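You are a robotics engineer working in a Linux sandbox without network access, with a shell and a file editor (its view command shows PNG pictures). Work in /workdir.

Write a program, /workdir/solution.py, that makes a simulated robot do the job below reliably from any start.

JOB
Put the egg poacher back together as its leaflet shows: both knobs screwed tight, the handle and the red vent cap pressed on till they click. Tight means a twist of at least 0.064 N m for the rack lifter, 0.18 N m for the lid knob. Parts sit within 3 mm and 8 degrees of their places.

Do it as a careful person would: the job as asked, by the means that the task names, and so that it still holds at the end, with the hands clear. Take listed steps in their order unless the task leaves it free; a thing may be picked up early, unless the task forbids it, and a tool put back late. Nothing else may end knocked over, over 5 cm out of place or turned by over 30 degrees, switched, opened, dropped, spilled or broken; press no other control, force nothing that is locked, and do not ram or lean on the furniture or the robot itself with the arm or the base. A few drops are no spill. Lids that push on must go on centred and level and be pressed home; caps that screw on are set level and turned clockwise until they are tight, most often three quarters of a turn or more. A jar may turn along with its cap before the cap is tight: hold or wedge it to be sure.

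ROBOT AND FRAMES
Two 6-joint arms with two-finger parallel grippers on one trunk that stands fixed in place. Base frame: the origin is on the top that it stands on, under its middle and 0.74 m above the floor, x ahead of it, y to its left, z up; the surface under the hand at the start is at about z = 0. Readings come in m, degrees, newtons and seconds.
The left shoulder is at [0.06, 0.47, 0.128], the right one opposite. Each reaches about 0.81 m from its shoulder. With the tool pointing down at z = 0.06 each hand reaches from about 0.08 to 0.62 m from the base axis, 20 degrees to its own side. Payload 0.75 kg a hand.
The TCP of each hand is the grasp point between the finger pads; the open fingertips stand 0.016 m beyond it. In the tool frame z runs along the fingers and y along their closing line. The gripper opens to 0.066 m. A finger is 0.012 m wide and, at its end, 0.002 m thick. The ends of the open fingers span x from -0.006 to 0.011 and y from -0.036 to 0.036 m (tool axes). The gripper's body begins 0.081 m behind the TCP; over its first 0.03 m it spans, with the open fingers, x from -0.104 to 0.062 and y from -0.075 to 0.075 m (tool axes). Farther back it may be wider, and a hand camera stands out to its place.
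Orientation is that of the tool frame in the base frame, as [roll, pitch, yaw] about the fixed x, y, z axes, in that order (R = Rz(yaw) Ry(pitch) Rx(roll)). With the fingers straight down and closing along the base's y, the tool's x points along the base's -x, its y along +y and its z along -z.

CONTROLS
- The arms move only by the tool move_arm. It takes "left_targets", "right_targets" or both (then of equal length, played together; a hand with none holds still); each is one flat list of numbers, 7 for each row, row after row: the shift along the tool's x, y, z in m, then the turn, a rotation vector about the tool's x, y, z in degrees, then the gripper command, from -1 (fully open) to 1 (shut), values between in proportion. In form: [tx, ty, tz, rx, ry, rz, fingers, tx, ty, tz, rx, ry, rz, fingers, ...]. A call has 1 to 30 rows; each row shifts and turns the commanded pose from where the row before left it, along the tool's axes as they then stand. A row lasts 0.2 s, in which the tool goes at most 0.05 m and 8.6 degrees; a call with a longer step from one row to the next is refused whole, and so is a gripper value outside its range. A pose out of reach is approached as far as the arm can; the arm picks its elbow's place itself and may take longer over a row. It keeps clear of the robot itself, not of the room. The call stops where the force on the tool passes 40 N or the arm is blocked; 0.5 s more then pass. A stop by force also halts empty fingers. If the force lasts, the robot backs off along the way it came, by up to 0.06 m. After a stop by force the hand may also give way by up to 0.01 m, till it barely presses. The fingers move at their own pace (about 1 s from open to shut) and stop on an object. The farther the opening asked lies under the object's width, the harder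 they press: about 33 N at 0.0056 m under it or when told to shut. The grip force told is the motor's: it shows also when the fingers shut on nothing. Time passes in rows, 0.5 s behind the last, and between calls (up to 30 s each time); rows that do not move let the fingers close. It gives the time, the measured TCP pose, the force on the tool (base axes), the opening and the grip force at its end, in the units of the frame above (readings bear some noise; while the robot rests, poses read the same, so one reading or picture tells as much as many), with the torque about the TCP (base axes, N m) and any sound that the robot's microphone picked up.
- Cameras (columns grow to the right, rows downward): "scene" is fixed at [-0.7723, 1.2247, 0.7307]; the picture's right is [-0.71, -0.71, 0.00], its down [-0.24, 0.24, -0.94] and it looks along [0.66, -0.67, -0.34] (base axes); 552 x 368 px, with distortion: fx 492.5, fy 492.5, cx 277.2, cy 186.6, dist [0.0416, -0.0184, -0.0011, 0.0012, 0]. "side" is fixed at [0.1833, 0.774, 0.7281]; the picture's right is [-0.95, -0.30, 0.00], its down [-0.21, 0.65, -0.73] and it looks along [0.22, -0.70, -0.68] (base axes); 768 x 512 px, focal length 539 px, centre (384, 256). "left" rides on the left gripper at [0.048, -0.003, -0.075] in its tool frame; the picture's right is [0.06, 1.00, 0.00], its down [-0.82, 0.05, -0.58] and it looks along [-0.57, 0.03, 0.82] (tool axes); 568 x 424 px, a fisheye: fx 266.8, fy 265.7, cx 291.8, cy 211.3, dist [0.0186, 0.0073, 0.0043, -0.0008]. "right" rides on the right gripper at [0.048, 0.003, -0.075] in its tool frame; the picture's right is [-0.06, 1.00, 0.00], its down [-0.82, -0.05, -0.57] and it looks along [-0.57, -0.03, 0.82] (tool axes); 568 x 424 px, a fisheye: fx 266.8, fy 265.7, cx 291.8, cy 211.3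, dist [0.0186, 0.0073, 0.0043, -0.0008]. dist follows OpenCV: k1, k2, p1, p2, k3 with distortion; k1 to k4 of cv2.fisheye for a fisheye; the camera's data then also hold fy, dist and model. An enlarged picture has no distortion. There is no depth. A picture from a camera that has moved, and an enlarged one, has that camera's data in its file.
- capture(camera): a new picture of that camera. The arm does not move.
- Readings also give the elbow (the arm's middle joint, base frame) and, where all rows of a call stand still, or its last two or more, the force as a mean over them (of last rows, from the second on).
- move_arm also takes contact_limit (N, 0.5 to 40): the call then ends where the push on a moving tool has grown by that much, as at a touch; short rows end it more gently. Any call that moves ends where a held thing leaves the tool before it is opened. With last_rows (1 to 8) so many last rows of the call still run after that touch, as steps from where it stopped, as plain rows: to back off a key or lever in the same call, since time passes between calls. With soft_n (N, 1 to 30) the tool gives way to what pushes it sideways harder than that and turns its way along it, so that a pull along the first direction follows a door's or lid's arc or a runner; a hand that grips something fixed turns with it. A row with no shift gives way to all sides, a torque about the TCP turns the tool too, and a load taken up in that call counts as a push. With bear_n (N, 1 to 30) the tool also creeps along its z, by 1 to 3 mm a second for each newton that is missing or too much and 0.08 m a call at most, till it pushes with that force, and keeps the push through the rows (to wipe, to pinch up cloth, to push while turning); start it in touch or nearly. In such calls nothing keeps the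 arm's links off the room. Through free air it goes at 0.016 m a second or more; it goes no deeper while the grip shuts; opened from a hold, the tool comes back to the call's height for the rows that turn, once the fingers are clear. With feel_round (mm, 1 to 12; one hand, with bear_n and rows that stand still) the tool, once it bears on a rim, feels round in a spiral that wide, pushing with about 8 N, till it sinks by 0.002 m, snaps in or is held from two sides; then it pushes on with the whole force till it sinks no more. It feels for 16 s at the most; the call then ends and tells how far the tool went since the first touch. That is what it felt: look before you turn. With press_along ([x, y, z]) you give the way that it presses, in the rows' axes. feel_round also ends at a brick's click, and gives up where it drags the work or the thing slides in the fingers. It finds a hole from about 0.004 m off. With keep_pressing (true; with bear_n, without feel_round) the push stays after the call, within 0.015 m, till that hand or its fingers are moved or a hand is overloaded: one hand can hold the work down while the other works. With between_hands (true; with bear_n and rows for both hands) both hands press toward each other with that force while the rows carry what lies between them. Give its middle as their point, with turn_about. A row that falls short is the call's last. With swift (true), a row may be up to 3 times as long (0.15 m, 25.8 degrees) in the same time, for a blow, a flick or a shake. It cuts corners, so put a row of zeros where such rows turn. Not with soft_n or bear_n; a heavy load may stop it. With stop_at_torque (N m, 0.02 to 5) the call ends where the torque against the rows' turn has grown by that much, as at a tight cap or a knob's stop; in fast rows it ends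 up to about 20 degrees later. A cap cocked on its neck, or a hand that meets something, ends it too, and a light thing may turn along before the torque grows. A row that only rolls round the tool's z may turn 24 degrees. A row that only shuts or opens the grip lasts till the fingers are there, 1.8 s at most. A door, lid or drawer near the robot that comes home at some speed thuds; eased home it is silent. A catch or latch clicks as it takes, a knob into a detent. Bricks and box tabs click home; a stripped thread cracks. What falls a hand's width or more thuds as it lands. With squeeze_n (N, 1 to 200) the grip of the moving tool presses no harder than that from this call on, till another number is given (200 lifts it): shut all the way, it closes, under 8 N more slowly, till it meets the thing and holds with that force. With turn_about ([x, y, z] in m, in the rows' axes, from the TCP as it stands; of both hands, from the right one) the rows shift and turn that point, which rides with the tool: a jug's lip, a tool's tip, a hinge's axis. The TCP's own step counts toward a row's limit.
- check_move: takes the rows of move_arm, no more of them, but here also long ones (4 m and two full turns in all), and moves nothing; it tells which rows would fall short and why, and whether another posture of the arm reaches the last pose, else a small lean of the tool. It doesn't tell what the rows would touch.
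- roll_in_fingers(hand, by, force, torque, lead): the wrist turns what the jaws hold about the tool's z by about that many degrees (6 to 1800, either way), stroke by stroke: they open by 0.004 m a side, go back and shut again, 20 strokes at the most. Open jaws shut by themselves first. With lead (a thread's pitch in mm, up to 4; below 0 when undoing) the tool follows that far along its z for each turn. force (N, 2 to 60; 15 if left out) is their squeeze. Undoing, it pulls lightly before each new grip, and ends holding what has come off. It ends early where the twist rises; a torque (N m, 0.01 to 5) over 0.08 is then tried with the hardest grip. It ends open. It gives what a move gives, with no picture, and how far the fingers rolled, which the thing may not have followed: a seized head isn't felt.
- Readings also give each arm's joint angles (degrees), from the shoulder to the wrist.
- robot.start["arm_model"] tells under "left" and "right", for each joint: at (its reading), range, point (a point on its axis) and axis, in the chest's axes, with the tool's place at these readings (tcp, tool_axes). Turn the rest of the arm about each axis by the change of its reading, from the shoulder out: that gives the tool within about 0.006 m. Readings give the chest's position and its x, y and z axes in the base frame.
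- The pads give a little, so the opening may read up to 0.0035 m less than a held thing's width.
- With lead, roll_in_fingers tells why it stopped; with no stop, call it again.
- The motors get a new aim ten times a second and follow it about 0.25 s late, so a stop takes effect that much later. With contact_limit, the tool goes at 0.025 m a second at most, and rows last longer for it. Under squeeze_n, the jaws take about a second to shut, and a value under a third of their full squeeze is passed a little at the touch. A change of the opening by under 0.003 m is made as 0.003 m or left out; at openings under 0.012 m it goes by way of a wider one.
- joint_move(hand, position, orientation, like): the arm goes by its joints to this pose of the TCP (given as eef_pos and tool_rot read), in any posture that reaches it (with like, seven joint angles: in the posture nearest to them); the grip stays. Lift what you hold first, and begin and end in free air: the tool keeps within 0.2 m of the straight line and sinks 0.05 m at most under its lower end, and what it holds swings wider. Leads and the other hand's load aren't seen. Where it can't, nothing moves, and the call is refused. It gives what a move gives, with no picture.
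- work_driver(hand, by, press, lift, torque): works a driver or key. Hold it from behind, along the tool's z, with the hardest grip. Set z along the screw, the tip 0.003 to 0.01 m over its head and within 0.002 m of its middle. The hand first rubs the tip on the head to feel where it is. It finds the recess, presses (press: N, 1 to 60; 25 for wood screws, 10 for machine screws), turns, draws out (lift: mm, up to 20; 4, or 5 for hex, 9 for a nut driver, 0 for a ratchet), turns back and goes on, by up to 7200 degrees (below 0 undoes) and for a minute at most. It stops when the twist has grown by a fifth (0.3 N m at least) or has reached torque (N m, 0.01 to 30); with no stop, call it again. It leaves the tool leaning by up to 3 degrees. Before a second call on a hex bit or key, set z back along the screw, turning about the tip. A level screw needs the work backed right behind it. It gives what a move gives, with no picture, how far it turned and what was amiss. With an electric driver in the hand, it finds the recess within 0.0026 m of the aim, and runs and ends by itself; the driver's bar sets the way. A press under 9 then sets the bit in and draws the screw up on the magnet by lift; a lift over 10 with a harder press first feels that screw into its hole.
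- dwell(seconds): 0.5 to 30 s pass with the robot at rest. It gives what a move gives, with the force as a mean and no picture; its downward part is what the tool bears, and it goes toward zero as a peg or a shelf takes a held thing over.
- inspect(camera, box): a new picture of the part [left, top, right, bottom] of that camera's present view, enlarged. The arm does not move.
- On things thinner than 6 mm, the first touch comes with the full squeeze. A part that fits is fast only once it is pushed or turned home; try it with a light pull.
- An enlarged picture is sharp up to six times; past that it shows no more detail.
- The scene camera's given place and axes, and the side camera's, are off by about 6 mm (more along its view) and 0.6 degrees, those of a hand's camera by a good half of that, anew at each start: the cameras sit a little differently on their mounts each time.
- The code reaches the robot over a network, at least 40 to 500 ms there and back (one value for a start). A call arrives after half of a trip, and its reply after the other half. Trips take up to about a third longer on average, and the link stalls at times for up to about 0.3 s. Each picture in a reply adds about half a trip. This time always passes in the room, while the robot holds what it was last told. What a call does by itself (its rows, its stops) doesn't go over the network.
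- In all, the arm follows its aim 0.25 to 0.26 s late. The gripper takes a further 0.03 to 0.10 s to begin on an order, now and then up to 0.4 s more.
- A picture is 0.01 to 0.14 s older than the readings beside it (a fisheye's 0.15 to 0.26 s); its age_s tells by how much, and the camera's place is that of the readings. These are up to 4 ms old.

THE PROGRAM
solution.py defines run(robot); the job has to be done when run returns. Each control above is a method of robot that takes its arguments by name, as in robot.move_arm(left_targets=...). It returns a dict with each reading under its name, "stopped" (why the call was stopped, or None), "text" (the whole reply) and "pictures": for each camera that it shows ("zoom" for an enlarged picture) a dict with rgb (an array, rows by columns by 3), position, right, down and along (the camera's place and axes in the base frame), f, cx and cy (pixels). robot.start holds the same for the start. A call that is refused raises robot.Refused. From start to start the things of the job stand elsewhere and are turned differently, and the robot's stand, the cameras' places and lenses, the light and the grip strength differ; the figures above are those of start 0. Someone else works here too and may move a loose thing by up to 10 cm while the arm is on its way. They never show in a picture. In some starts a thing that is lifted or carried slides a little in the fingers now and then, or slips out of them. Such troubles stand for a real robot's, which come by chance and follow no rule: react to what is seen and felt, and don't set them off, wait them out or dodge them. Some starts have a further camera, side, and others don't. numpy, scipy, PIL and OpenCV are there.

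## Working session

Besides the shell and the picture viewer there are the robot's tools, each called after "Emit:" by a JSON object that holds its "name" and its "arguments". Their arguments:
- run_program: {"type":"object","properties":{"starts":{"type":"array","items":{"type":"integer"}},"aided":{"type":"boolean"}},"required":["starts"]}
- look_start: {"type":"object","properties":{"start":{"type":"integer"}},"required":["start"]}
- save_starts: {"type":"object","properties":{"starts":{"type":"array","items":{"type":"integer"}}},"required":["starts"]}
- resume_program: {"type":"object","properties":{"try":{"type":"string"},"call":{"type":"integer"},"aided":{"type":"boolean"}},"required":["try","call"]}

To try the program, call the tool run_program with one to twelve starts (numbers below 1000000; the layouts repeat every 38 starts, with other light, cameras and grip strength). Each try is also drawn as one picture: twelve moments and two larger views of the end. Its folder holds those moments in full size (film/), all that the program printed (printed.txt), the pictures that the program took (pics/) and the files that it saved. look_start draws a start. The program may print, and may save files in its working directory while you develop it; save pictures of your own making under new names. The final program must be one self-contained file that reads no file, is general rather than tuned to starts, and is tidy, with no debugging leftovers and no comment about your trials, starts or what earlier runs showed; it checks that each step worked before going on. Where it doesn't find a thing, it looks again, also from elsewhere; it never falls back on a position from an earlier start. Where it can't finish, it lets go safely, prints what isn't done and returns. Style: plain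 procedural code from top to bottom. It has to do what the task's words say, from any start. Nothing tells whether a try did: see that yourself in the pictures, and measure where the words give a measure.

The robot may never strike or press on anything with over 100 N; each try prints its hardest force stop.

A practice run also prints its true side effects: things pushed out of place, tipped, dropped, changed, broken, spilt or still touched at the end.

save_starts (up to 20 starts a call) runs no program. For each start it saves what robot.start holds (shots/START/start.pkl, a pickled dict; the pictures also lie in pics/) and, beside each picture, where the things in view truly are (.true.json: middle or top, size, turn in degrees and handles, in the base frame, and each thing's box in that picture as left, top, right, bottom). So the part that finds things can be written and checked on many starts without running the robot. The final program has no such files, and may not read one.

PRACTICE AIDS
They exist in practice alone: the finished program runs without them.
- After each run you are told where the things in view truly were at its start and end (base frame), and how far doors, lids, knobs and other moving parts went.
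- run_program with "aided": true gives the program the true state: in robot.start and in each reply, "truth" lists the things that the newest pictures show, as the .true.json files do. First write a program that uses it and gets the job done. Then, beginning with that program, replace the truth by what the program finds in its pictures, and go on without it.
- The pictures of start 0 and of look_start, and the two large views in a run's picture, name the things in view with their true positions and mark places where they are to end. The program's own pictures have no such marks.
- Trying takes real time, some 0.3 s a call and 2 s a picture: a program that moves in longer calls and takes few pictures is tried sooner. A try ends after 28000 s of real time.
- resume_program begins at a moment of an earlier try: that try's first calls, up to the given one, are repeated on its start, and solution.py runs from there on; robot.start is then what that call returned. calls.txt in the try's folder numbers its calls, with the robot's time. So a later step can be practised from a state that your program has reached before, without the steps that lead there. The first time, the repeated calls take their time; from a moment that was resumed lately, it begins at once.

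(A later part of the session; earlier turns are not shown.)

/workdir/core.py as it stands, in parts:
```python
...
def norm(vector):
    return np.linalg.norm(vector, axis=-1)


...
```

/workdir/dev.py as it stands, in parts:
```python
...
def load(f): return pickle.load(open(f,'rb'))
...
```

View /workdir/runs/064_start137/film.png

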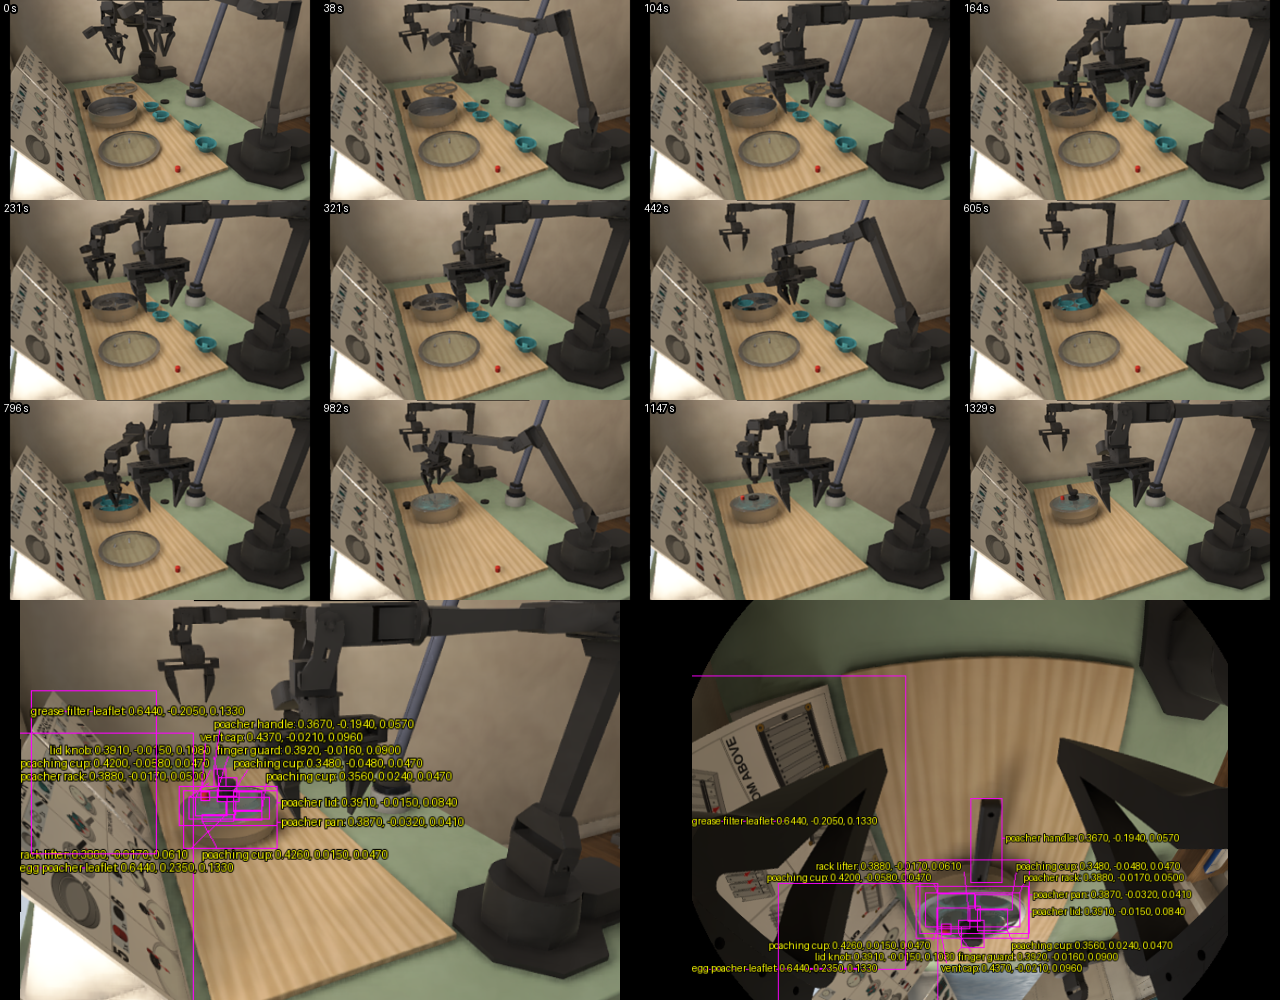

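```bash
cd /workdir && cat > tmp/tol.py <<'EOF'
import numpy as np,sys
# start: pan(x,y,yaw) rack(x,y,yaw) 4 cups(x,y,yaw) lid(x,y,yaw) guard(x,y) handle(x,y,yaw)
D={}
for l in open(sys.argv[1]):
    v=list(map(float,l.split())); 
    if not v: continue
    s=int(v[0]); pan=v[1:4]; rack=v[4:7]; cups=np.reshape(v[7:19],(4,3)); lid=v[19:22]; guard=v[22:24]; h=v[24:27]
    w=lambda a,p:(a+p/2)%p-p/2; hd=lambda a:np.array([np.cos(np.radians(a)),np.sin(np.radians(a))])
    axis=np.array(pan[:2])-16.5*hd(pan[2])
    cs=[]
    for c in cups:
        b=np.degrees(np.arctan2(*(c[:2]-rack[:2])[::-1])); k=rack[2]+45+90*round((b-rack[2]-45)/90)
        kp=pan[2]+45+90*round((b-pan[2]-45)/90)
        cs.append((np.linalg.norm(c[:2]-1.5*hd(c[2]+90)-rack[:2]-50*hd(k)), w(c[2]+90-k,360), w(c[2]+90-kp,360)))
    cs=np.array(cs)
    print(s,'rack %.1f mm %+d°'%(np.linalg.norm(rack[:2]-axis),w(rack[2]-pan[2],90)),'| lid %.1f mm %+d°'%(np.linalg.norm(lid[:2]-axis),w(lid[2]-pan[2],360)),
      '| guard %.1f'%np.linalg.norm(np.subtract(guard,lid[:2])),'| cups max %.1f mm %d° (pan %d°)'%(cs[:,0].max(),abs(cs[:,1]).max(),abs(cs[:,2]).max()),'| handle %.1f mm %+d°'%(np.linalg.norm(h[:2]-axis-178.5*hd(pan[2])),w(h[2]-pan[2],360)))
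EOF
cat > tmp/r064.txt <<'EOF'
135 365 -35 -88 363 -18 -178 325 17 45 399 19 -37 327 -56 136 401 -54 -133 363 -19 -91 363 -19 368 -198 -90
136 385 -32 -92 386 -15 178 351 23 42 423 21 -50 347 -50 133 421 -53 -139 387 -15 -95 386 -16 379 -195 -92
137 387 -32 -97 388 -17 -7 356 24 40 426 15 -52 348 -48 130 420 -58 -145 391 -15 -97 392 -16 367 -194 -97
138 387 -46 -83 384 -28 -82 415 12 -35 344 3 53 352 -69 145 422 -59 -128 383 -30 -84 382 -31 408 -208 -83
139 398 -49 -86 397 -31 -86 357 2 50 430 9 -44 363 -71 138 435 -65 -132 398 -31 -86 399 -31 409 -211 -86
140 384 -49 -92 385 -33 -90 349 4 46 422 3 -45 348 -69 136 421 -69 -135 384 -31 -93 385 -32 380 -212 -91
141 386 -34 -93 386 -16 -93 352 22 41 424 19 -48 347 -50 133 421 -55 -139 388 -18 -93 388 -19 378 -196 -93
142 370 -30 -90 371 -13 -89 334 23 45 406 24 -41 337 -48 135 408 -49 -137 371 -13 -90 371 -12 369 -193 -90
143 375 -45 -91 375 -27 -2 340 9 43 413 8 -44 337 -64 132 410 -64 -136 377 -27 -91 376 -28 371 -207 -92
144 397 -58 -89 398 -41 -88 361 -5 47 434 -3 -44 362 -78 137 436 -76 -133 399 -42 -90 398 -42 400 -221 -88
145 377 -40 -90 379 -22 -90 342 14 48 415 15 -45 343 -59 136 416 -58 -136 379 -22 -90 379 -23 378 -202 -90
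146 364 -36 -90 365 -19 -90 328 18 46 400 17 -42 401 -55 -135 329 -55 134 365 -19 -92 365 -20 364 -198 -90
EOF
python3 tmp/tol.py tmp/r064.txt; grep -h -o "pan.*" shots/0/*scene*.true.json 2>/dev/null | head -3; python3 - <<'EOF'
import json,glob
f=sorted(glob.glob('/workdir/shots/0/**/*.true.json',recursive=True))[0]
for t in json.load(open(f)) if isinstance(json.load(open(f)),list) else json.load(open(f)).get('things',[]): print(t)
EOF
```

```text
135 rack 1.5 mm +0° | lid 1.5 mm -3° | guard 0.0 | cups max 1.3 mm 6° (pan 6°) | handle 2.9 mm -2°
136 rack 0.7 mm +0° | lid 1.5 mm -3° | guard 1.4 | cups max 1.3 mm 3° (pan 3°) | handle 1.2 mm +0°
137 rack 1.7 mm +0° | lid 2.1 mm +0° | guard 1.4 | cups max 2.6 mm 3° (pan 3°) | handle 1.2 mm +0°
138 rack 1.9 mm +1° | lid 2.0 mm -1° | guard 1.4 | cups max 3.1 mm 2° (pan 3°) | handle 1.7 mm +0°
139 rack 1.5 mm +0° | lid 1.9 mm +0° | guard 1.0 | cups max 1.5 mm 3° (pan 3°) | handle 0.5 mm +0°
140 rack 0.6 mm +2° | lid 1.6 mm -1° | guard 1.4 | cups max 0.7 mm 1° (pan 3°) | handle 2.0 mm +1°
141 rack 1.8 mm +0° | lid 1.2 mm +0° | guard 1.0 | cups max 0.9 mm 1° (pan 1°) | handle 0.5 mm +0°
142 rack 1.1 mm +1° | lid 1.1 mm +0° | guard 1.0 | cups max 2.7 mm 3° (pan 4°) | handle 1.4 mm +0°
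143 rack 1.5 mm -1° | lid 2.3 mm +0° | guard 1.4 | cups max 1.9 mm 3° (pan 2°) | handle 1.2 mm -1°
144 rack 1.4 mm +1° | lid 2.3 mm -1° | guard 1.0 | cups max 1.1 mm 1° (pan 1°) | handle 1.0 mm +1°
145 rack 2.5 mm +0° | lid 2.5 mm +0° | guard 1.0 | cups max 0.7 mm 3° (pan 3°) | handle 1.0 mm +0°
146 rack 1.1 mm +0° | lid 1.1 mm -2° | guard 1.0 | cups max 1.4 mm 3° (pan 3°) | handle 0.0 mm +0°
{'name': 'poacher pan', 'centre': [0.405, -0.031, 0.041], 'size': [0.23, 0.199, 0.058], 'yaw': -89.0, 'tilt': 0, 'foot_top_z': [0.012, 0.07], 'box': [61, 90, 200, 205]}
{'name': 'poacher rack', 'centre': [0.278, -0.282, 0.022], 'size': [0.186, 0.186, 0.02], 'yaw': -89.0, 'tilt': 0, 'foot_top_z': [0.012, 0.032], 'box': [-21, 9, 75, 157]}
{'name': 'poaching cup', 'centre': [0.252, 0.402, 0.034], 'size': [0.069, 0.066, 0.043], 'yaw': -97.0, 'tilt': 0, 'foot_top_z': [0.012, 0.055], 'box': [415, 52, 471, 115]}
{'name': 'poaching cup', 'centre': [0.231, 0.238, 0.034], 'size': [0.069, 0.066, 0.043], 'yaw': -145.0, 'tilt': 0, 'foot_top_z': [0.012, 0.055], 'box': [295, 12, 358, 72]}
{'name': 'poaching cup', 'centre': [0.234, 0.079, 0.034], 'size': [0.069, 0.066, 0.043], 'yaw': -64.0, 'tilt': 0, 'foot_top_z': [0.012, 0.055], 'box': [153, 5, 221, 72]}
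{'name': 'poaching cup', 'centre': [0.235, -0.023, 0.034], 'size': [0.069, 0.066, 0.043], 'yaw': -99.0, 'tilt': 0, 'foot_top_z': [0.012, 0.055], 'box': [82, 11, 146, 81]}
{'name': 'poacher lid', 'centre': [0.407, 0.22, 0.032], 'size': [0.198, 0.198, 0.04], 'yaw': -89.0, 'tilt': 0, 'foot_top_z': [0.012, 0.052], 'box': [224, 101, 363, 224]}
{'name': 'finger guard', 'centre': [0.086, 0.125, 0.004], 'size': [0.044, 0.044, 0.008], 'yaw': -68.0, 'tilt': 0, 'foot_top_z': [0.0, 0.008], 'box': [215, -89, 261, -51]}
{'name': 'rack lifter', 'centre': [0.178, -0.159, 0.024], 'size': [0.021, 0.021, 0.024], 'yaw': -138.0, 'tilt': 0, 'foot_top_z': [0.012, 0.037], 'box': [27, 7, 59, 39]}
{'name': 'lid knob', 'centre': [0.432, -0.211, 0.027], 'size': [0.038, 0.038, 0.029], 'yaw': -14.0, 'tilt': 0, 'foot_top_z': [0.012, 0.041], 'box': [40, 167, 62, 190]}
{'name': 'vent cap', 'centre': [0.363, 0.37, 0.02], 'size': [0.015, 0.015, 0.015], 'yaw': 9.0, 'tilt': 0, 'foot_top_z': [0.012, 0.027], 'box': [393, 144, 406, 157]}
{'name': 'poacher handle', 'centre': [0.489, -0.248, 0.021], 'size': [0.149, 0.024, 0.018], 'yaw': -85.0, 'tilt': 0, 'foot_top_z': [0.012, 0.03], 'box': [26, 192, 80, 209]}
{'name': 'poacher board', 'centre': [0.35, -0.016, 0.006], 'size': [0.88, 0.35, 0.012], 'yaw': -89.0, 'tilt': 0, 'foot_top_z': [0.0, 0.012], 'box': [-24, -18, 481, 228]}
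{'name': 'egg poacher leaflet', 'centre': [0.644, 0.235, 0.133], 'size': [0.42, 0.193, 0.265], 'yaw': -90.0, 'tilt': 0, 'foot_top_z': [0.0, 0.265], 'box': [138, 229, 435, 405]}
{'name': 'grease filter leaflet', 'centre': [0.644, -0.205, 0.133], 'size': [0.42, 0.193, 0.265], 'yaw': -90.0, 'tilt': 0, 'foot_top_z': [0.0, 0.265], 'box': [59, 240, 165, 403]}
```

```bash
cd /workdir && sed -i 's/c\[:2\]-1.5\*hd(c\[2\]+90)-rack/c[:2]-rack/' tmp/tol.py && python3 tmp/tol.py tmp/r064.txt | cut -d'|' -f4; python3 - <<'EOF'
import numpy as np
R=[]
for l in open('/workdir/tmp/r064.txt'):
    v=list(map(float,l.split())); R+=list(np.linalg.norm(np.reshape(v[7:19],(4,3))[:,:2]-v[4:6],axis=1))
print('cup distance from the rack axis, mm:',np.round(np.percentile(R,[0,5,25,50,75,95,100]),1))
EOF
```

```text
 cups max 2.4 mm 6° (pan 6°) 
 cups max 2.6 mm 3° (pan 3°) 
 cups max 2.0 mm 3° (pan 3°) 
 cups max 2.2 mm 2° (pan 3°) 
 cups max 2.6 mm 3° (pan 3°) 
 cups max 1.8 mm 1° (pan 3°) 
 cups max 2.4 mm 1° (pan 1°) 
 cups max 1.6 mm 3° (pan 4°) 
 cups max 3.2 mm 3° (pan 2°) 
 cups max 2.4 mm 1° (pan 1°) 
 cups max 1.8 mm 3° (pan 3°) 
 cups max 2.3 mm 3° (pan 3°) 
cup distance from the rack axis, mm: [48.8 49.9 50.9 51.6 51.9 52.4 53. ]
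```

Emit:
{"name": "run_program", "arguments": {"starts": [147,148,149,150,151,152,153,154,155,156,157,158], "aided": false}}

```text
start 147: the program ran to its end; ended at 1287 s after 1051 calls; force stops 0; side effects: none; picture: runs/065_start147/film.png
truly, at the start (base frame, m): poacher pan middle [0.405, -0.001, 0.041], turned -90.0 degrees; poacher rack middle [0.285, -0.325, 0.022], turned 3.0 degrees; poaching cup middle [0.244, 0.373, 0.034], turned -88.0 degrees; poaching cup middle [0.198, 0.254, 0.034], turned 43.0 degrees; poaching cup middle [0.122, -0.03, 0.022], turned -25.0 degrees; poaching cup middle [0.235, 0.009, 0.034], turned -100.0 degrees; poacher lid middle [0.41, 0.25, 0.032], turned -90.0 degrees; finger guard middle [0.075, 0.109, 0.004], turned 141.0 degrees; rack lifter middle [0.406, -0.199, 0.024], turned -26.0 degrees; lid knob middle [0.49, -0.13, 0.027], turned -90.0 degrees; vent cap middle [0.288, 0.221, 0.02], turned 94.0 degrees; poacher handle middle [0.474, -0.29, 0.021], turned -75.0 degrees; poacher board middle [0.35, 0.015, 0.006], turned -90.0 degrees; grease filter leaflet middle [0.644, -0.205, 0.133], turned -90.0 degrees; egg poacher leaflet middle [0.644, 0.235, 0.133], turned -90.0 degrees
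truly, at the end (base frame, m): poacher pan middle [0.383, -0.035, 0.041], turned -92.0 degrees; poacher rack middle [0.384, -0.017, 0.05], turned 88.0 degrees; poaching cup middle [0.349, 0.02, 0.047], turned 43.0 degrees; poaching cup middle [0.42, 0.016, 0.047], turned -47.0 degrees; poaching cup middle [0.419, -0.054, 0.047], turned -137.0 degrees; poaching cup middle [0.345, -0.052, 0.047], turned 136.0 degrees; poacher lid middle [0.385, -0.017, 0.084], turned -92.0 degrees; finger guard middle [0.384, -0.017, 0.09], turned 171.0 degrees; rack lifter middle [0.384, -0.017, 0.061], turned -12.0 degrees; lid knob middle [0.385, -0.017, 0.108], turned -111.0 degrees; vent cap middle [0.431, -0.019, 0.096], turned 94.0 degrees; poacher handle middle [0.378, -0.198, 0.057], turned -92.0 degrees; egg poacher leaflet middle [0.644, 0.235, 0.133], turned -90.0 degrees; grease filter leaflet middle [0.644, -0.205, 0.133], turned -90.0 degrees; poacher board middle [0.35, 0.015, 0.006], turned -90.0 degrees
The egg poacher is put together.

start 148: the program ran to its end; ended at 1674 s after 1130 calls; force stops 0; side effects: none; picture: runs/065_start148/film.png
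truly, at the start (base frame, m): poacher pan middle [0.405, -0.001, 0.041], turned -90.0 degrees; poacher rack middle [0.275, -0.25, 0.022], turned -90.0 degrees; poaching cup middle [0.149, 0.348, 0.022], turned -52.0 degrees; poaching cup middle [0.235, 0.213, 0.034], turned -125.0 degrees; poaching cup middle [0.115, 0.071, 0.022], turned 83.0 degrees; poaching cup middle [0.235, 0.009, 0.034], turned -100.0 degrees; poacher lid middle [0.41, 0.25, 0.032], turned -90.0 degrees; finger guard middle [0.1, -0.025, 0.004], turned -170.0 degrees; rack lifter middle [0.422, -0.149, 0.024], turned 148.0 degrees; lid knob middle [0.415, -0.31, 0.027], turned -130.0 degrees; vent cap middle [0.374, 0.469, 0.008], turned -157.0 degrees; poacher handle middle [0.48, -0.261, 0.021], turned -90.0 degrees; poacher board middle [0.35, 0.015, 0.006], turned -90.0 degrees; egg poacher leaflet middle [0.644, 0.235, 0.133], turned -90.0 degrees; grease filter leaflet middle [0.644, -0.205, 0.133], turned -90.0 degrees
truly, at the end (base frame, m): poacher pan middle [0.374, -0.04, 0.041], turned -90.0 degrees; poacher rack middle [0.376, -0.022, 0.05], turned -90.0 degrees; poaching cup middle [0.339, 0.015, 0.047], turned 44.0 degrees; poaching cup middle [0.412, 0.013, 0.047], turned -45.0 degrees; poaching cup middle [0.339, -0.057, 0.047], turned 136.0 degrees; poaching cup middle [0.411, -0.058, 0.047], turned -134.0 degrees; poacher lid middle [0.372, -0.024, 0.084], turned -91.0 degrees; finger guard middle [0.1, -0.025, 0.004], turned -170.0 degrees; rack lifter middle [0.376, -0.022, 0.061], turned 136.0 degrees; lid knob middle [0.415, -0.31, 0.027], turned -130.0 degrees; vent cap middle [0.418, -0.025, 0.096], turned 53.0 degrees; poacher handle middle [0.373, -0.202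, 0.057], turned -91.0 degrees; egg poacher leaflet middle [0.644, 0.235, 0.133], turned -90.0 degrees; grease filter leaflet middle [0.644, -0.205, 0.133], turned -90.0 degrees; poacher board middle [0.35, 0.015, 0.006], turned -90.0 degrees
fitting the cup: the cup does not lie in the fingers as it should
fitting the cup: the cup is no longer where it was
fitting the lid: the lid slipped out of the fingers
fitting the guard: the guard can't be taken as it lies
fitting the guard: the guard can't be taken as it lies
fitting the guard: the guard can't be taken as it lies
fitting the guard: the guard can't be taken as it lies
fitting the guard: the guard can't be taken as it lies
Stopped: fitting the guard could not be done. Not done: the finger guard, the lid knob.

start 149: the program ran to its end; ended at 1385 s after 1049 calls; force stops 0; side effects: none; picture: runs/065_start149/film.png
truly, at the start (base frame, m): poacher pan middle [0.405, -0.001, 0.041], turned -90.0 degrees; poacher rack middle [0.344, -0.239, 0.022], turned 179.0 degrees; poaching cup middle [0.221, 0.341, 0.034], turned 149.0 degrees; poaching cup middle [0.402, 0.408, 0.034], turned 118.0 degrees; poaching cup middle [0.235, 0.111, 0.034], turned -65.0 degrees; poaching cup middle [0.235, 0.009, 0.034], turned -100.0 degrees; poacher lid middle [0.41, 0.25, 0.032], turned -90.0 degrees; finger guard middle [0.1, -0.073, 0.004], turned 79.0 degrees; rack lifter middle [0.265, -0.11, 0.024], turned -90.0 degrees; lid knob middle [0.49, -0.13, 0.027], turned -90.0 degrees; vent cap middle [0.28, 0.252, 0.02], turned 45.0 degrees; poacher handle middle [0.48, -0.26, 0.021], turned -90.0 degrees; poacher board middle [0.35, 0.015, 0.006], turned -90.0 degrees; egg poacher leaflet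 middle [0.644, 0.235, 0.133], turned -90.0 degrees; grease filter leaflet middle [0.644, -0.205, 0.133], turned -90.0 degrees
truly, at the end (base frame, m): poacher pan middle [0.38, -0.037, 0.041], turned -92.0 degrees; poacher rack middle [0.381, -0.019, 0.05], turned 179.0 degrees; poaching cup middle [0.418, 0.017, 0.047], turned -45.0 degrees; poaching cup middle [0.346, 0.017, 0.047], turned 44.0 degrees; poaching cup middle [0.343, -0.055, 0.047], turned 134.0 degrees; poaching cup middle [0.416, -0.056, 0.047], turned -140.0 degrees; poacher lid middle [0.381, -0.02, 0.084], turned -91.0 degrees; finger guard middle [0.381, -0.021, 0.09], turned 63.0 degrees; rack lifter middle [0.381, -0.019, 0.061], turned -88.0 degrees; lid knob middle [0.381, -0.02, 0.108], turned -107.0 degrees; vent cap middle [0.427, -0.021, 0.096], turned 44.0 degrees; poacher handle middle [0.374, -0.199, 0.057], turned -92.0 degrees; egg poacher leaflet middle [0.644, 0.235, 0.133], turned -90.0 degrees; grease filter leaflet middle [0.644, -0.205, 0.133], turned -90.0 degrees
fitting the handle: the fingers did not close on the handle
The egg poacher is put together.

start 150: the program ran to its end; ended at 1494 s after 1194 calls; force stops 0; side effects: none; picture: runs/065_start150/film.png
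truly, at the start (base frame, m): poacher pan middle [0.405, -0.001, 0.041], turned -90.0 degrees; poacher rack middle [0.319, -0.337, 0.022], turned 9.0 degrees; poaching cup middle [0.153, 0.35, 0.027], turned -41.0 degrees; poaching cup middle [0.235, 0.213, 0.034], turned -125.0 degrees; poaching cup middle [0.235, 0.111, 0.034], turned -65.0 degrees; poaching cup middle [0.235, 0.009, 0.034], turned -100.0 degrees; poacher lid middle [0.41, 0.25, 0.032], turned -90.0 degrees; finger guard middle [0.113, 0.08, 0.004], turned -145.0 degrees; rack lifter middle [0.398, -0.187, 0.024], turned 61.0 degrees; lid knob middle [0.348, -0.169, 0.027], turned -90.0 degrees; vent cap middle [0.291, 0.445, 0.02], turned 168.0 degrees; poacher handle middle [0.504, -0.283, 0.021], turned 104.0 degrees; egg poacher leaflet middle [0.644, 0.235, 0.133], turned -90.0 degrees; poacher board middle [0.35, 0.015, 0.006], turned -90.0 degrees; grease filter leaflet middle [0.644, -0.205, 0.133], turned -90.0 degrees
truly, at the end (base frame, m): poacher pan middle [0.398, -0.047, 0.041], turned -93.0 degrees; poacher rack middle [0.399, -0.029, 0.05], turned -4.0 degrees; poaching cup middle [0.364, 0.009, 0.047], turned 41.0 degrees; poaching cup middle [0.435, 0.004, 0.047], turned -49.0 degrees; poaching cup middle [0.36, -0.063, 0.047], turned 130.0 degrees; poaching cup middle [0.431, -0.067, 0.047], turned -140.0 degrees; poacher lid middle [0.399, -0.03, 0.084], turned -92.0 degrees; finger guard middle [0.399, -0.03, 0.09], turned -144.0 degrees; rack lifter middle [0.399, -0.029, 0.061], turned 47.0 degrees; lid knob middle [0.399, -0.03, 0.108], turned -101.0 degrees; vent cap middle [0.445, -0.032, 0.096], turned -113.0 degrees; poacher handle middle [0.388, -0.209, 0.057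], turned -93.0 degrees; grease filter leaflet middle [0.644, -0.205, 0.133], turned -90.0 degrees; egg poacher leaflet middle [0.644, 0.235, 0.133], turned -90.0 degrees
fitting the cap: the cap is no longer where it was
The egg poacher is put together.

start 151: the program ran to its end; ended at 1371 s after 1053 calls; force stops 0; side effects: none; picture: runs/065_start151/film.png
truly, at the start (base frame, m): poacher pan middle [0.405, -0.001, 0.041], turned -90.0 degrees; poacher rack middle [0.275, -0.25, 0.022], turned -90.0 degrees; poaching cup middle [0.234, 0.354, 0.034], turned 92.0 degrees; poaching cup middle [0.235, 0.213, 0.034], turned -125.0 degrees; poaching cup middle [0.235, 0.111, 0.034], turned -65.0 degrees; poaching cup middle [0.235, 0.009, 0.034], turned -100.0 degrees; poacher lid middle [0.41, 0.25, 0.032], turned -90.0 degrees; finger guard middle [0.132, -0.055, 0.004], turned 98.0 degrees; rack lifter middle [0.433, -0.178, 0.024], turned 37.0 degrees; lid knob middle [0.503, -0.219, 0.027], turned -102.0 degrees; vent cap middle [0.337, 0.437, 0.02], turned 113.0 degrees; poacher handle middle [0.45, -0.32, 0.021], turned -138.0 degrees; poacher board middle [0.35, 0.015, 0.006], turned -90.0 degrees; egg poacher leaflet middle [0.644, 0.235, 0.133], turned -90.0 degrees; grease filter leaflet middle [0.644, -0.205, 0.133], turned -90.0 degrees
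truly, at the end (base frame, m): poacher pan middle [0.379, -0.035, 0.041], turned -94.0 degrees; poacher rack middle [0.381, -0.017, 0.05], turned -93.0 degrees; poaching cup middle [0.347, 0.021, 0.047], turned 41.0 degrees; poaching cup middle [0.418, 0.016, 0.047], turned -45.0 degrees; poaching cup middle [0.343, -0.052, 0.047], turned 132.0 degrees; poaching cup middle [0.417, -0.056, 0.047], turned -141.0 degrees; poacher lid middle [0.381, -0.017, 0.084], turned -93.0 degrees; finger guard middle [0.381, -0.018, 0.09], turned 95.0 degrees; rack lifter middle [0.381, -0.017, 0.061], turned 55.0 degrees; lid knob middle [0.381, -0.017, 0.108], turned -81.0 degrees; vent cap middle [0.427, -0.02, 0.096], turned 32.0 degrees; poacher handle middle [0.368, -0.197, 0.057], turned -94.0 degrees; egg poacher leaflet middle [0.644, 0.235, 0.133], turned -90.0 degrees; grease filter leaflet middle [0.644, -0.205, 0.133], turned -90.0 degrees; poacher board middle [0.35, 0.015, 0.006], turned -90.0 degrees
The egg poacher is put together.

start 152: the program ran to its end; ended at 2104 s after 1225 calls; force stops 0; side effects: none; picture: runs/065_start152/film.png
truly, at the start (base frame, m): poacher pan middle [0.405, -0.031, 0.041], turned -89.0 degrees; poacher rack middle [0.278, -0.282, 0.022], turned -89.0 degrees; poaching cup middle [0.253, 0.402, 0.034], turned -97.0 degrees; poaching cup middle [0.231, 0.238, 0.034], turned -145.0 degrees; poaching cup middle [0.234, 0.079, 0.034], turned -64.0 degrees; poaching cup middle [0.235, -0.024, 0.034], turned -99.0 degrees; poacher lid middle [0.407, 0.219, 0.032], turned -89.0 degrees; finger guard middle [0.087, 0.125, 0.004], turned -68.0 degrees; rack lifter middle [0.178, -0.159, 0.024],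 turned -138.0 degrees; lid knob middle [0.432, -0.211, 0.027], turned -14.0 degrees; vent cap middle [0.364, 0.37, 0.02], turned 9.0 degrees; poacher handle middle [0.489, -0.248, 0.021], turned -85.0 degrees; poacher board middle [0.35, -0.016, 0.006], turned -89.0 degrees; grease filter leaflet middle [0.644, -0.205, 0.133], turned -90.0 degrees; egg poacher leaflet middle [0.644, 0.235, 0.133], turned -90.0 degrees
truly, at the end (base frame, m): poacher pan middle [0.373, -0.046, 0.041], turned -86.0 degrees; poacher rack middle [0.369, -0.03, 0.05], turned -85.0 degrees; poaching cup middle [0.331, 0.002, 0.047], turned 50.0 degrees; poaching cup middle [0.401, 0.01, 0.047], turned -38.0 degrees; poaching cup middle [0.337, -0.07, 0.047], turned 142.0 degrees; poaching cup middle [0.41, -0.063, 0.047], turned -131.0 degrees; poacher lid middle [0.372, -0.03, 0.084], turned -87.0 degrees; finger guard middle [0.372, -0.031, 0.09], turned -33.0 degrees; rack lifter middle [0.369, -0.03, 0.061], turned -144.0 degrees; lid knob middle [0.372, -0.03, 0.108], turned 19.0 degrees; vent cap middle [0.418, -0.028, 0.096], turned -29.0 degrees; poacher handle middle [0.383, -0.209, 0.057], turned -87.0 degrees; egg poacher leaflet middle [0.644, 0.235, 0.133], turned -90.0 degrees; grease filter leaflet middle [0.644, -0.205, 0.133], turned -90.0 degrees; poacher board middle [0.35, -0.016, 0.006], turned -89.0 degrees
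fitting the cup: the fingers did not close on the cup
fitting the cup: the cup is no longer where it was
The egg poacher is put together.

start 153: the program ran to its end; ended at 1343 s after 1091 calls; force stops 0; side effects: none; picture: runs/065_start153/film.png
truly, at the start (base frame, m): poacher pan middle [0.405, -0.001, 0.041], turned -90.0 degrees; poacher rack middle [0.319, -0.306, 0.022], turned 155.0 degrees; poaching cup middle [0.244, 0.38, 0.034], turned -38.0 degrees; poaching cup middle [0.207, 0.231, 0.034], turned 0.0 degrees; poaching cup middle [0.235, 0.111, 0.034], turned -65.0 degrees; poaching cup middle [0.235, 0.009, 0.034], turned -100.0 degrees; poacher lid middle [0.41, 0.25, 0.032], turned -90.0 degrees; finger guard middle [0.115, -0.064, 0.004], turned -30.0 degrees; rack lifter middle [0.253, -0.137, 0.024], turned 27.0 degrees; lid knob middle [0.49, -0.13, 0.027], turned -90.0 degrees; vent cap middle [0.374, 0.422, 0.02], turned -92.0 degrees; poacher handle middle [0.48, -0.26, 0.021], turned -90.0 degrees; poacher board middle [0.35, 0.015, 0.006], turned -90.0 degrees; egg poacher leaflet middle [0.644, 0.235, 0.133], turned -90.0 degrees; grease filter leaflet middle [0.644, -0.205, 0.133], turned -90.0 degrees
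truly, at the end (base frame, m): poacher pan middle [0.373, -0.039, 0.041], turned -89.0 degrees; poacher rack middle [0.374, -0.02, 0.05], turned -179.0 degrees; poaching cup middle [0.337, 0.014, 0.047], turned 46.0 degrees; poaching cup middle [0.409, 0.016, 0.047], turned -43.0 degrees; poaching cup middle [0.339, -0.058, 0.047], turned 135.0 degrees; poaching cup middle [0.411, -0.056, 0.047], turned -134.0 degrees; poacher lid middle [0.375, -0.022, 0.084], turned -91.0 degrees; finger guard middle [0.375, -0.022, 0.09], turned -52.0 degrees; rack lifter middle [0.374, -0.02, 0.061], turned 32.0 degrees; lid knob middle [0.375, -0.022, 0.108], turned -108.0 degrees; vent cap middle [0.421, -0.023, 0.096], turned -150.0 degrees; poacher handle middle [0.376, -0.201, 0.057], turned -89.0 degrees; egg poacher leaflet middle [0.644, 0.235, 0.133], turned -90.0 degrees; grease filter leaflet middle [0.644, -0.205, 0.133], turned -90.0 degrees; poacher board middle [0.35, 0.015, 0.006], turned -90.0 degrees
fitting the handle: the handle slipped out of the fingers
The egg poacher is put together.

start 154: the program ran to its end; ended at 1539 s after 1252 calls; force stops 0; side effects: none; picture: runs/065_start154/film.png
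truly, at the start (base frame, m): poacher pan middle [0.405, -0.001, 0.041], turned -90.0 degrees; poacher rack middle [0.267, -0.318, 0.022], turned 136.0 degrees; poaching cup middle [0.154, 0.343, 0.027], turned -72.0 degrees; poaching cup middle [0.235, 0.213, 0.034], turned -125.0 degrees; poaching cup middle [0.122, -0.068, 0.022], turned 152.0 degrees; poaching cup middle [0.131, 0.087, 0.022], turned 1.0 degrees; poacher lid middle [0.41, 0.25, 0.032], turned -90.0 degrees; finger guard middle [0.205, -0.08, 0.016], turned -90.0 degrees; rack lifter middle [0.256, -0.131, 0.024], turned -180.0 degrees; lid knob middle [0.49, -0.13, 0.027], turned -90.0 degrees; vent cap middle [0.342, 0.414, 0.02], turned -139.0 degrees; poacher handle middle [0.48, -0.26, 0.021], turned -90.0 degrees; poacher board middle [0.35, 0.015, 0.006], turned -90.0 degrees; egg poacher leaflet middle [0.644, 0.235, 0.133], turned -90.0 degrees; grease filter leaflet middle [0.644, -0.205, 0.133], turned -90.0 degrees
truly, at the end (base frame, m): poacher pan middle [0.381, -0.04, 0.041], turned -95.0 degrees; poacher rack middle [0.38, -0.023, 0.05], turned 87.0 degrees; poaching cup middle [0.347, 0.014, 0.047], turned 40.0 degrees; poaching cup middle [0.417, 0.011, 0.047], turned -45.0 degrees; poaching cup middle [0.413, -0.061, 0.047], turned -138.0 degrees; poaching cup middle [0.342, -0.056, 0.047], turned 133.0 degrees; poacher lid middle [0.383, -0.022, 0.084], turned -95.0 degrees; finger guard middle [0.383, -0.023, 0.09], turned -91.0 degrees; rack lifter middle [0.38, -0.023, 0.061], turned 159.0 degrees; lid knob middle [0.383, -0.022, 0.108], turned -129.0 degrees; vent cap middle [0.429, -0.026, 0.096], turned 130.0 degrees; poacher handle middle [0.368, -0.203, 0.057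], turned -94.0 degrees; grease filter leaflet middle [0.644, -0.205, 0.133], turned -90.0 degrees; egg poacher leaflet middle [0.644, 0.235, 0.133], turned -90.0 degrees
The egg poacher is put together.

start 155: the program ran to its end; ended at 1320 s after 1037 calls; force stops 0; side effects: none; picture: runs/065_start155/film.png
truly, at the start (base frame, m): poacher pan middle [0.405, -0.001, 0.041], turned -90.0 degrees; poacher rack middle [0.274, -0.328, 0.022], turned -91.0 degrees; poaching cup middle [0.259, 0.372, 0.034], turned -178.0 degrees; poaching cup middle [0.235, 0.213, 0.034], turned -125.0 degrees; poaching cup middle [0.122, 0.016, 0.022], turned -123.0 degrees; poaching cup middle [0.235, 0.009, 0.034], turned -100.0 degrees; poacher lid middle [0.41, 0.25, 0.032], turned -90.0 degrees; finger guard middle [0.106, -0.081, 0.004], turned 176.0 degrees; rack lifter middle [0.439, -0.192, 0.024], turned -114.0 degrees; lid knob middle [0.423, -0.301, 0.027], turned 85.0 degrees; vent cap middle [0.325, 0.464, 0.008], turned 29.0 degrees; poacher handle middle [0.476, -0.343, 0.021], turned 89.0 degrees; poacher board middle [0.35, 0.015, 0.006], turned -90.0 degrees; grease filter leaflet middle [0.644, -0.205, 0.133], turned -90.0 degrees; egg poacher leaflet middle [0.644, 0.235, 0.133], turned -90.0 degrees
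truly, at the end (base frame, m): poacher pan middle [0.383, -0.04, 0.041], turned -93.0 degrees; poacher rack middle [0.385, -0.024, 0.05], turned -2.0 degrees; poaching cup middle [0.349, 0.013, 0.047], turned 43.0 degrees; poaching cup middle [0.421, 0.011, 0.047], turned -45.0 degrees; poaching cup middle [0.419, -0.061, 0.047], turned -136.0 degrees; poaching cup middle [0.347, -0.059, 0.047], turned 135.0 degrees; poacher lid middle [0.386, -0.024, 0.084], turned -94.0 degrees; finger guard middle [0.386, -0.025, 0.09], turned 158.0 degrees; rack lifter middle [0.385, -0.024, 0.061], turned -101.0 degrees; lid knob middle [0.386, -0.024, 0.108], turned 95.0 degrees; vent cap middle [0.431, -0.028, 0.096], turned 68.0 degrees; poacher handle middle [0.375, -0.203, 0.057], turned -93.0 degrees; grease filter leaflet middle [0.644, -0.205, 0.133], turned -90.0 degrees; egg poacher leaflet middle [0.644, 0.235, 0.133], turned -90.0 degrees
fitting the guard: the guard is no longer where it was
The egg poacher is put together.

start 156: the program ran to its end; ended at 1426 s after 1103 calls; force stops 0; side effects: none; picture: runs/065_start156/film.png
truly, at the start (base frame, m): poacher pan middle [0.405, -0.001, 0.041], turned -90.0 degrees; poacher rack middle [0.309, -0.299, 0.022], turned 37.0 degrees; poaching cup middle [0.251, 0.372, 0.034], turned 61.0 degrees; poaching cup middle [0.235, 0.213, 0.034], turned -125.0 degrees; poaching cup middle [0.117, 0.002, 0.022], turned -83.0 degrees; poaching cup middle [0.235, 0.009, 0.034], turned -100.0 degrees; poacher lid middle [0.41, 0.25, 0.032], turned -90.0 degrees; finger guard middle [0.205, -0.08, 0.016], turned -90.0 degrees; rack lifter middle [0.265, -0.11, 0.024], turned -90.0 degrees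; lid knob middle [0.49, -0.13, 0.027], turned -90.0 degrees; vent cap middle [0.269, 0.441, 0.02], turned -176.0 degrees; poacher handle middle [0.48, -0.261, 0.021], turned -90.0 degrees; poacher board middle [0.35, 0.015, 0.006], turned -90.0 degrees; egg poacher leaflet middle [0.644, 0.235, 0.133], turned -90.0 degrees; grease filter leaflet middle [0.644, -0.205, 0.133], turned -90.0 degrees
truly, at the end (base frame, m): poacher pan middle [0.369, -0.04, 0.041], turned -86.0 degrees; poacher rack middle [0.369, -0.022, 0.05], turned 95.0 degrees; poaching cup middle [0.33, 0.011, 0.047], turned 49.0 degrees; poaching cup middle [0.401, 0.017, 0.047], turned -41.0 degrees; poaching cup middle [0.407, -0.056, 0.047], turned -128.0 degrees; poaching cup middle [0.335, -0.061, 0.047], turned 143.0 degrees; poacher lid middle [0.368, -0.022, 0.084], turned -86.0 degrees; finger guard middle [0.368, -0.023, 0.09], turned -111.0 degrees; rack lifter middle [0.369, -0.022, 0.061], turned -85.0 degrees; lid knob middle [0.368, -0.022, 0.108], turned -75.0 degrees; vent cap middle [0.414, -0.019, 0.096], turned -141.0 degrees; poacher handle middle [0.379, -0.203, 0.057], turned -87.0 degrees; egg poacher leaflet middle [0.644, 0.235, 0.133], turned -90.0 degrees; grease filter leaflet middle [0.644, -0.205, 0.133], turned -90.0 degrees; poacher board middle [0.35, 0.015, 0.006], turned -90.0 degrees
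The egg poacher is put together.

start 157: the program ran to its end; ended at 1318 s after 969 calls; force stops 0; side effects: none; picture: runs/065_start157/film.png
truly, at the start (base frame, m): poacher pan middle [0.405, -0.001, 0.041], turned -90.0 degrees; poacher rack middle [0.275, -0.25, 0.022], turned -90.0 degrees; poaching cup middle [0.214, 0.356, 0.034], turned 102.0 degrees; poaching cup middle [0.235, 0.213, 0.034], turned -125.0 degrees; poaching cup middle [0.235, 0.111, 0.034], turned -65.0 degrees; poaching cup middle [0.235, 0.009, 0.034], turned -100.0 degrees; poacher lid middle [0.41, 0.25, 0.032], turned -90.0 degrees; finger guard middle [0.118, 0.011, 0.004], turned 19.0 degrees; rack lifter middle [0.265, -0.11, 0.024], turned -90.0 degrees; lid knob middle [0.416, -0.296, 0.027], turned 112.0 degrees; vent cap middle [0.429, 0.373, 0.02], turned 33.0 degrees; poacher handle middle [0.495, -0.263, 0.021], turned 104.0 degrees; poacher board middle [0.35, 0.015, 0.006], turned -90.0 degrees; grease filter leaflet middle [0.644, -0.205, 0.133], turned -90.0 degrees; egg poacher leaflet middle [0.641, 0.272, 0.133], turned -90.0 degrees
truly, at the end (base frame, m): poacher pan middle [0.371, -0.048, 0.041], turned -92.0 degrees; poacher rack middle [0.37, -0.031, 0.05], turned -94.0 degrees; poaching cup middle [0.338, 0.008, 0.047], turned 42.0 degrees; poaching cup middle [0.41, 0.003, 0.047], turned -50.0 degrees; poaching cup middle [0.333, -0.064, 0.047], turned 130.0 degrees; poaching cup middle [0.405, -0.07, 0.047], turned -141.0 degrees; poacher lid middle [0.372, -0.031, 0.084], turned -94.0 degrees; finger guard middle [0.371, -0.032, 0.09], turned -28.0 degrees; rack lifter middle [0.37, -0.031, 0.061], turned -92.0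 degrees; lid knob middle [0.372, -0.031, 0.108], turned 140.0 degrees; vent cap middle [0.418, -0.034, 0.096], turned -15.0 degrees; poacher handle middle [0.366, -0.211, 0.057], turned -92.0 degrees; egg poacher leaflet middle [0.641, 0.272, 0.133], turned -90.0 degrees; grease filter leaflet middle [0.644, -0.205, 0.133], turned -90.0 degrees; poacher board middle [0.35, 0.015, 0.006], turned -90.0 degrees
The egg poacher is put together.

start 158: the program ran to its end; ended at 1621 s after 1127 calls; force stops 0; side effects: none; picture: runs/065_start158/film.png
truly, at the start (base frame, m): poacher pan middle [0.408, 0.001, 0.041], turned -90.0 degrees; poacher rack middle [0.279, -0.3, 0.022], turned -91.0 degrees; poaching cup middle [0.21, 0.36, 0.034], turned -133.0 degrees; poaching cup middle [0.365, 0.474, 0.028], turned 13.0 degrees; poaching cup middle [0.109, 0.11, 0.022], turned -90.0 degrees; poaching cup middle [0.13, 0.025, 0.022], turned -86.0 degrees; poacher lid middle [0.413, 0.252, 0.032], turned -90.0 degrees; finger guard middle [0.104, -0.069, 0.004], turned 88.0 degrees; rack lifter middle [0.332, -0.164, 0.024], turned 10.0 degrees; lid knob middle [0.429, -0.296, 0.027], turned 85.0 degrees; vent cap middle [0.204, 0.231, 0.02], turned 101.0 degrees; poacher handle middle [0.438, -0.148, 0.021], turned 174.0 degrees; poacher board middle [0.353, 0.017, 0.006], turned -90.0 degrees; grease filter leaflet middle [0.644, -0.205, 0.133], turned -90.0 degrees; egg poacher leaflet middle [0.644, 0.235, 0.133], turned -90.0 degrees
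truly, at the end (base frame, m): poacher pan middle [0.378, -0.043, 0.041], turned -89.0 degrees; poacher rack middle [0.377, -0.025, 0.05], turned -90.0 degrees; poaching cup middle [0.414, 0.011, 0.047], turned -45.0 degrees; poaching cup middle [0.341, 0.011, 0.047], turned 45.0 degrees; poaching cup middle [0.341, -0.063, 0.047], turned 136.0 degrees; poaching cup middle [0.414, -0.062, 0.047], turned -134.0 degrees; poacher lid middle [0.378, -0.025, 0.084], turned -89.0 degrees; finger guard middle [0.378, -0.026, 0.09], turned 79.0 degrees; rack lifter middle [0.377, -0.025, 0.061], turned 27.0 degrees; lid knob middle [0.378, -0.025, 0.108], turned 116.0 degrees; vent cap middle [0.424, -0.024, 0.096], turned 135.0 degrees; poacher handle middle [0.379, -0.206, 0.057], turned -90.0 degrees; egg poacher leaflet middle [0.644, 0.235, 0.133], turned -90.0 degrees; grease filter leaflet middle [0.644, -0.205, 0.133], turned -90.0 degrees; poacher board middle [0.353, 0.017, 0.006], turned -90.0 degrees
fitting the cup: the cup is no longer where it was
The egg poacher is put together.
```

```bash
cd /workdir; cat tmp/replay.py; cat dev.py; ls runs/065_start148/pics | tail -30; tail -5 runs/065_start148/calls.txt | cut -c1-200
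```

```text
from dev import *
from PIL import Image
def pic(run,name):
    d=json.load(open(f'runs/{run}/pics/{name}.json')); d['rgb']=np.array(Image.open(f'runs/{run}/pics/{name}.png').convert('RGB')); return d
def view(run,name,hand,width=.066): return locate_view(make_view(hand,pic(run,name),width))
def boot(run,s):
    fake(s)
    names=sorted((f.split('/')[-1][:-5] for f in glob.glob(f'runs/{run}/pics/*.json') if f.endswith(('left.json','right.json')) and '/000_' not in f),key=lambda n:int(n.split('_')[0]))[:14]
    V=[view(run,n,n.split('_')[1]) for n in names]
    F=[calibrate_mount(h,[v for v in V if v.hand==h]) for h in HANDS]; V=[locate_view(v) for v in V]
    share,arms,state.board=calibrate_joints(V,F,shift(.35,0,0))
    for h in HANDS: state.arm[h].offsets,state.arm[h].mount=arms[h]
    V=[locate_view(v) for v in V]; find_all(V); return V
def P(pose): return f"{place_of(pose)/MM} tilt{tilt_onto(pose[:3,2])[:2]/DEG} yaw{yaw_of(pose)/DEG:.1f}"
import pickle, glob, json, sys, time
sys.path.insert(0,'/workdir')
from core import *
import core
np.set_printoptions(suppress=True,linewidth=200,precision=2)
def load(f): return pickle.load(open(f,'rb'))
def fake(s): begin(SimpleNamespace(start=load(f'/workdir/shots/{s}/start.pkl')))
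def oldview(f,h):
    p=load(f); return locate_view(make_view(h,p,p['r'][h+'_width']))
def truths(s):
    th={}
    for f in sorted(glob.glob(f'/workdir/shots/{s}/pics/*.true.json')):
        for t in json.load(open(f))['things']: th[(t['name'],tuple(t['centre']))]=t
    return list(th.values())
def overlay(view,items,sc=1,mask=True,local=False):
    im=cv2.resize(view.rgb,None,fx=sc,fy=sc,interpolation=cv2.INTER_CUBIC)
    if mask:
        for c in cv2.findContours(cv2.resize(view.free.astype(np.uint8),None,fx=sc,fy=sc),cv2.RETR_LIST,cv2.CHAIN_APPROX_NONE)[0]: cv2.polylines(im,[c],True,(0,120,255),1)
    for shape,pose in items:
        T=pose if local else inverse(view.camera)@pose
        uv=to_pixels(view,apply(T,outline(shape,T)[0]))
        for u,v in uv[is_free(view,uv)]: cv2.circle(im,(int(((u+.5)*sc-.5)*16),int(((v+.5)*sc-.5)*16)),12,(255,0,255),-1,cv2.LINE_AA,4)
    return im
def sheet(ims,out='/workdir/tmp/a.png',cols=3,w=None):
    w=w or ims[0].shape[1]; ims=[cv2.resize(i,(w,int(i.shape[0]*w/i.shape[1])),interpolation=cv2.INTER_AREA) for i in ims]; h=max(i.shape[0] for i in ims)
    W=np.zeros((h*((len(ims)+cols-1)//cols),w*cols,3),np.uint8)
    for k,i in enumerate(ims): W[k//cols*h:k//cols*h+i.shape[0],k%cols*w:k%cols*w+w]=i
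    cv2.imwrite(out,W[...,::-1])
def unslim(d):
    v=SimpleNamespace(**{**d,'heights':None}); v.image=cv2.GaussianBlur(np.sqrt(v.rgb.astype(np.float32) + 8), (0, 0), 0.7); return v
def load_survey(d,verbose=False):
    S=load(d+'/survey.pkl'); begin(SimpleNamespace(start=S['start']))
    V=[unslim(v) for v in S['views']]; T=[unslim(v) for v in S['tips']]
    sh=[calibrate_mount(h,[v for v in V[::2]+T if v.hand==h]) for h in HANDS]
    V=[locate_view(v) for v in V]
    share,arms,board=calibrate_joints(V,state.board)
    for h in HANDS: state.arm[h].offsets,state.arm[h].mount=arms[h]
    state.board=board
    if verbose:
        print(d,np.array(sh),round(share,2),place_of(board)/MM,round(yaw_of(board)/DEG,2))
        for h in HANDS: a=state.arm[h]; print('  ',h,a.offsets/DEG,(place_of(a.mount)-place_of(a.read_mount))/MM,rotation_vector(a.mount@inverse(a.read_mount))/DEG)
    return [locate_view(v) for v in V],[locate_view(v) for v in T],S['start'].get('truth')
def load_close(d):
    S=load(d+'/close.pkl'); begin(SimpleNamespace(start=S['start']))
    for h in HANDS: state.arm[h].offsets,state.arm[h].mount=S['arm'][h]
    state.board=S['board']
    return [locate_view(unslim(v)) for v in S['views']],{k:[locate_view(unslim(v)) for v in vs] for k,vs in S['close'].items()},S['start']['truth']
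def truth_pose(tr,name,k=0):
    t=sorted([t for t in tr if t['name']==name],key=lambda t:t['centre'][1])[k]
    return shift(t['centre'][0],t['centre'][1],t['foot_top_z'][0])@spin(t['yaw']*DEG)
def truth_list(tr):
    b=[t for t in tr if t['name']=='poacher board'][0]
    off=state.board@inverse(shift(b['centre'][0],b['centre'][1],0)@spin((b['yaw']+90)*DEG)); out=[]
    for t in tr:
        k=t['name'].split()[-1]
        if k in SHAPES: out.append((k,off@shift(t['centre'][0],t['centre'][1],t['foot_top_z'][0])@spin(t['yaw']*DEG+(np.pi/2 if k=='cup' else 0))@shift(-.016 if k=='pan' else 0),t['tilt']))
    return out
def surveys():
    for s in (0,2,9,14): yield s,load_survey(f'runs/011_start{s}')[0]
    for s in (20,27): yield s,load_close(f'runs/012_start{s}')[0]
def unslim(d):
    d=dict(d)
    if d['rgb'].ndim<3: d['rgb']=cv2.imdecode(d['rgb'],1)
    v=SimpleNamespace(**{**d,'heights':None}); v.image=cv2.GaussianBlur(np.sqrt(v.rgb.astype(np.float32) + 8), (0, 0), 0.7); return v
def load_kept(f):
    """a pkl written by devlog.keep -> (thing, views, record)"""
    D=load(glob.glob('/workdir/runs/'+f)[0]); vars(state).update(D['state'])
    state.arm={h:SimpleNamespace(offsets=a[0],mount=a[1],read_mount=a[2],grip=-1,cast=a[3] if len(a)>3 else 1.05) for h,a in D['arm'].items()}
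    return (state.things[D['index']] if D['index'] is not None else None),[locate_view(unslim(v)) for v in D['views']],D
def recalibrate(run):
    _,V,D=load_kept(run+'/000_survey.pkl'); state.board=shift(.35,0,0)
    for a in state.arm.values(): a.offsets=np.zeros(6); a.mount=a.read_mount
    F=[calibrate_mount(h,[v for v in V if v.hand==h]) for h in HANDS]; V=[locate_view(v) for v in V]
    m0={h:state.arm[h].mount for h in HANDS}
    share,arms,state.board=calibrate_joints(V,F,shift(.35,0,0))
    for h in HANDS: state.arm[h].offsets,state.arm[h].mount=arms[h]
    return [locate_view(v) for v in V],F,share,m0
state.shunned=[]
904_zoom.json
904_zoom.png
910_zoom.json
910_zoom.png
914_zoom.json
914_zoom.png
918_zoom.json
918_zoom.png
921_zoom.json
921_zoom.png
926_zoom.json
926_zoom.png
945_zoom.json
945_zoom.png
953_zoom.json
953_zoom.png
956_zoom.json
956_zoom.png
959_zoom.json
959_zoom.png
966_zoom.json
966_zoom.png
969_zoom.json
969_zoom.png
974_zoom.json
974_zoom.png
992_zoom.json
992_zoom.png
998_zoom.json
998_zoom.png
1126 1666.7 s move_arm
1127 1667.8 s move_arm
1128 1669.4 s move_arm
1129 1672.8 s move_arm
1130 1673.8 s move_arm
```

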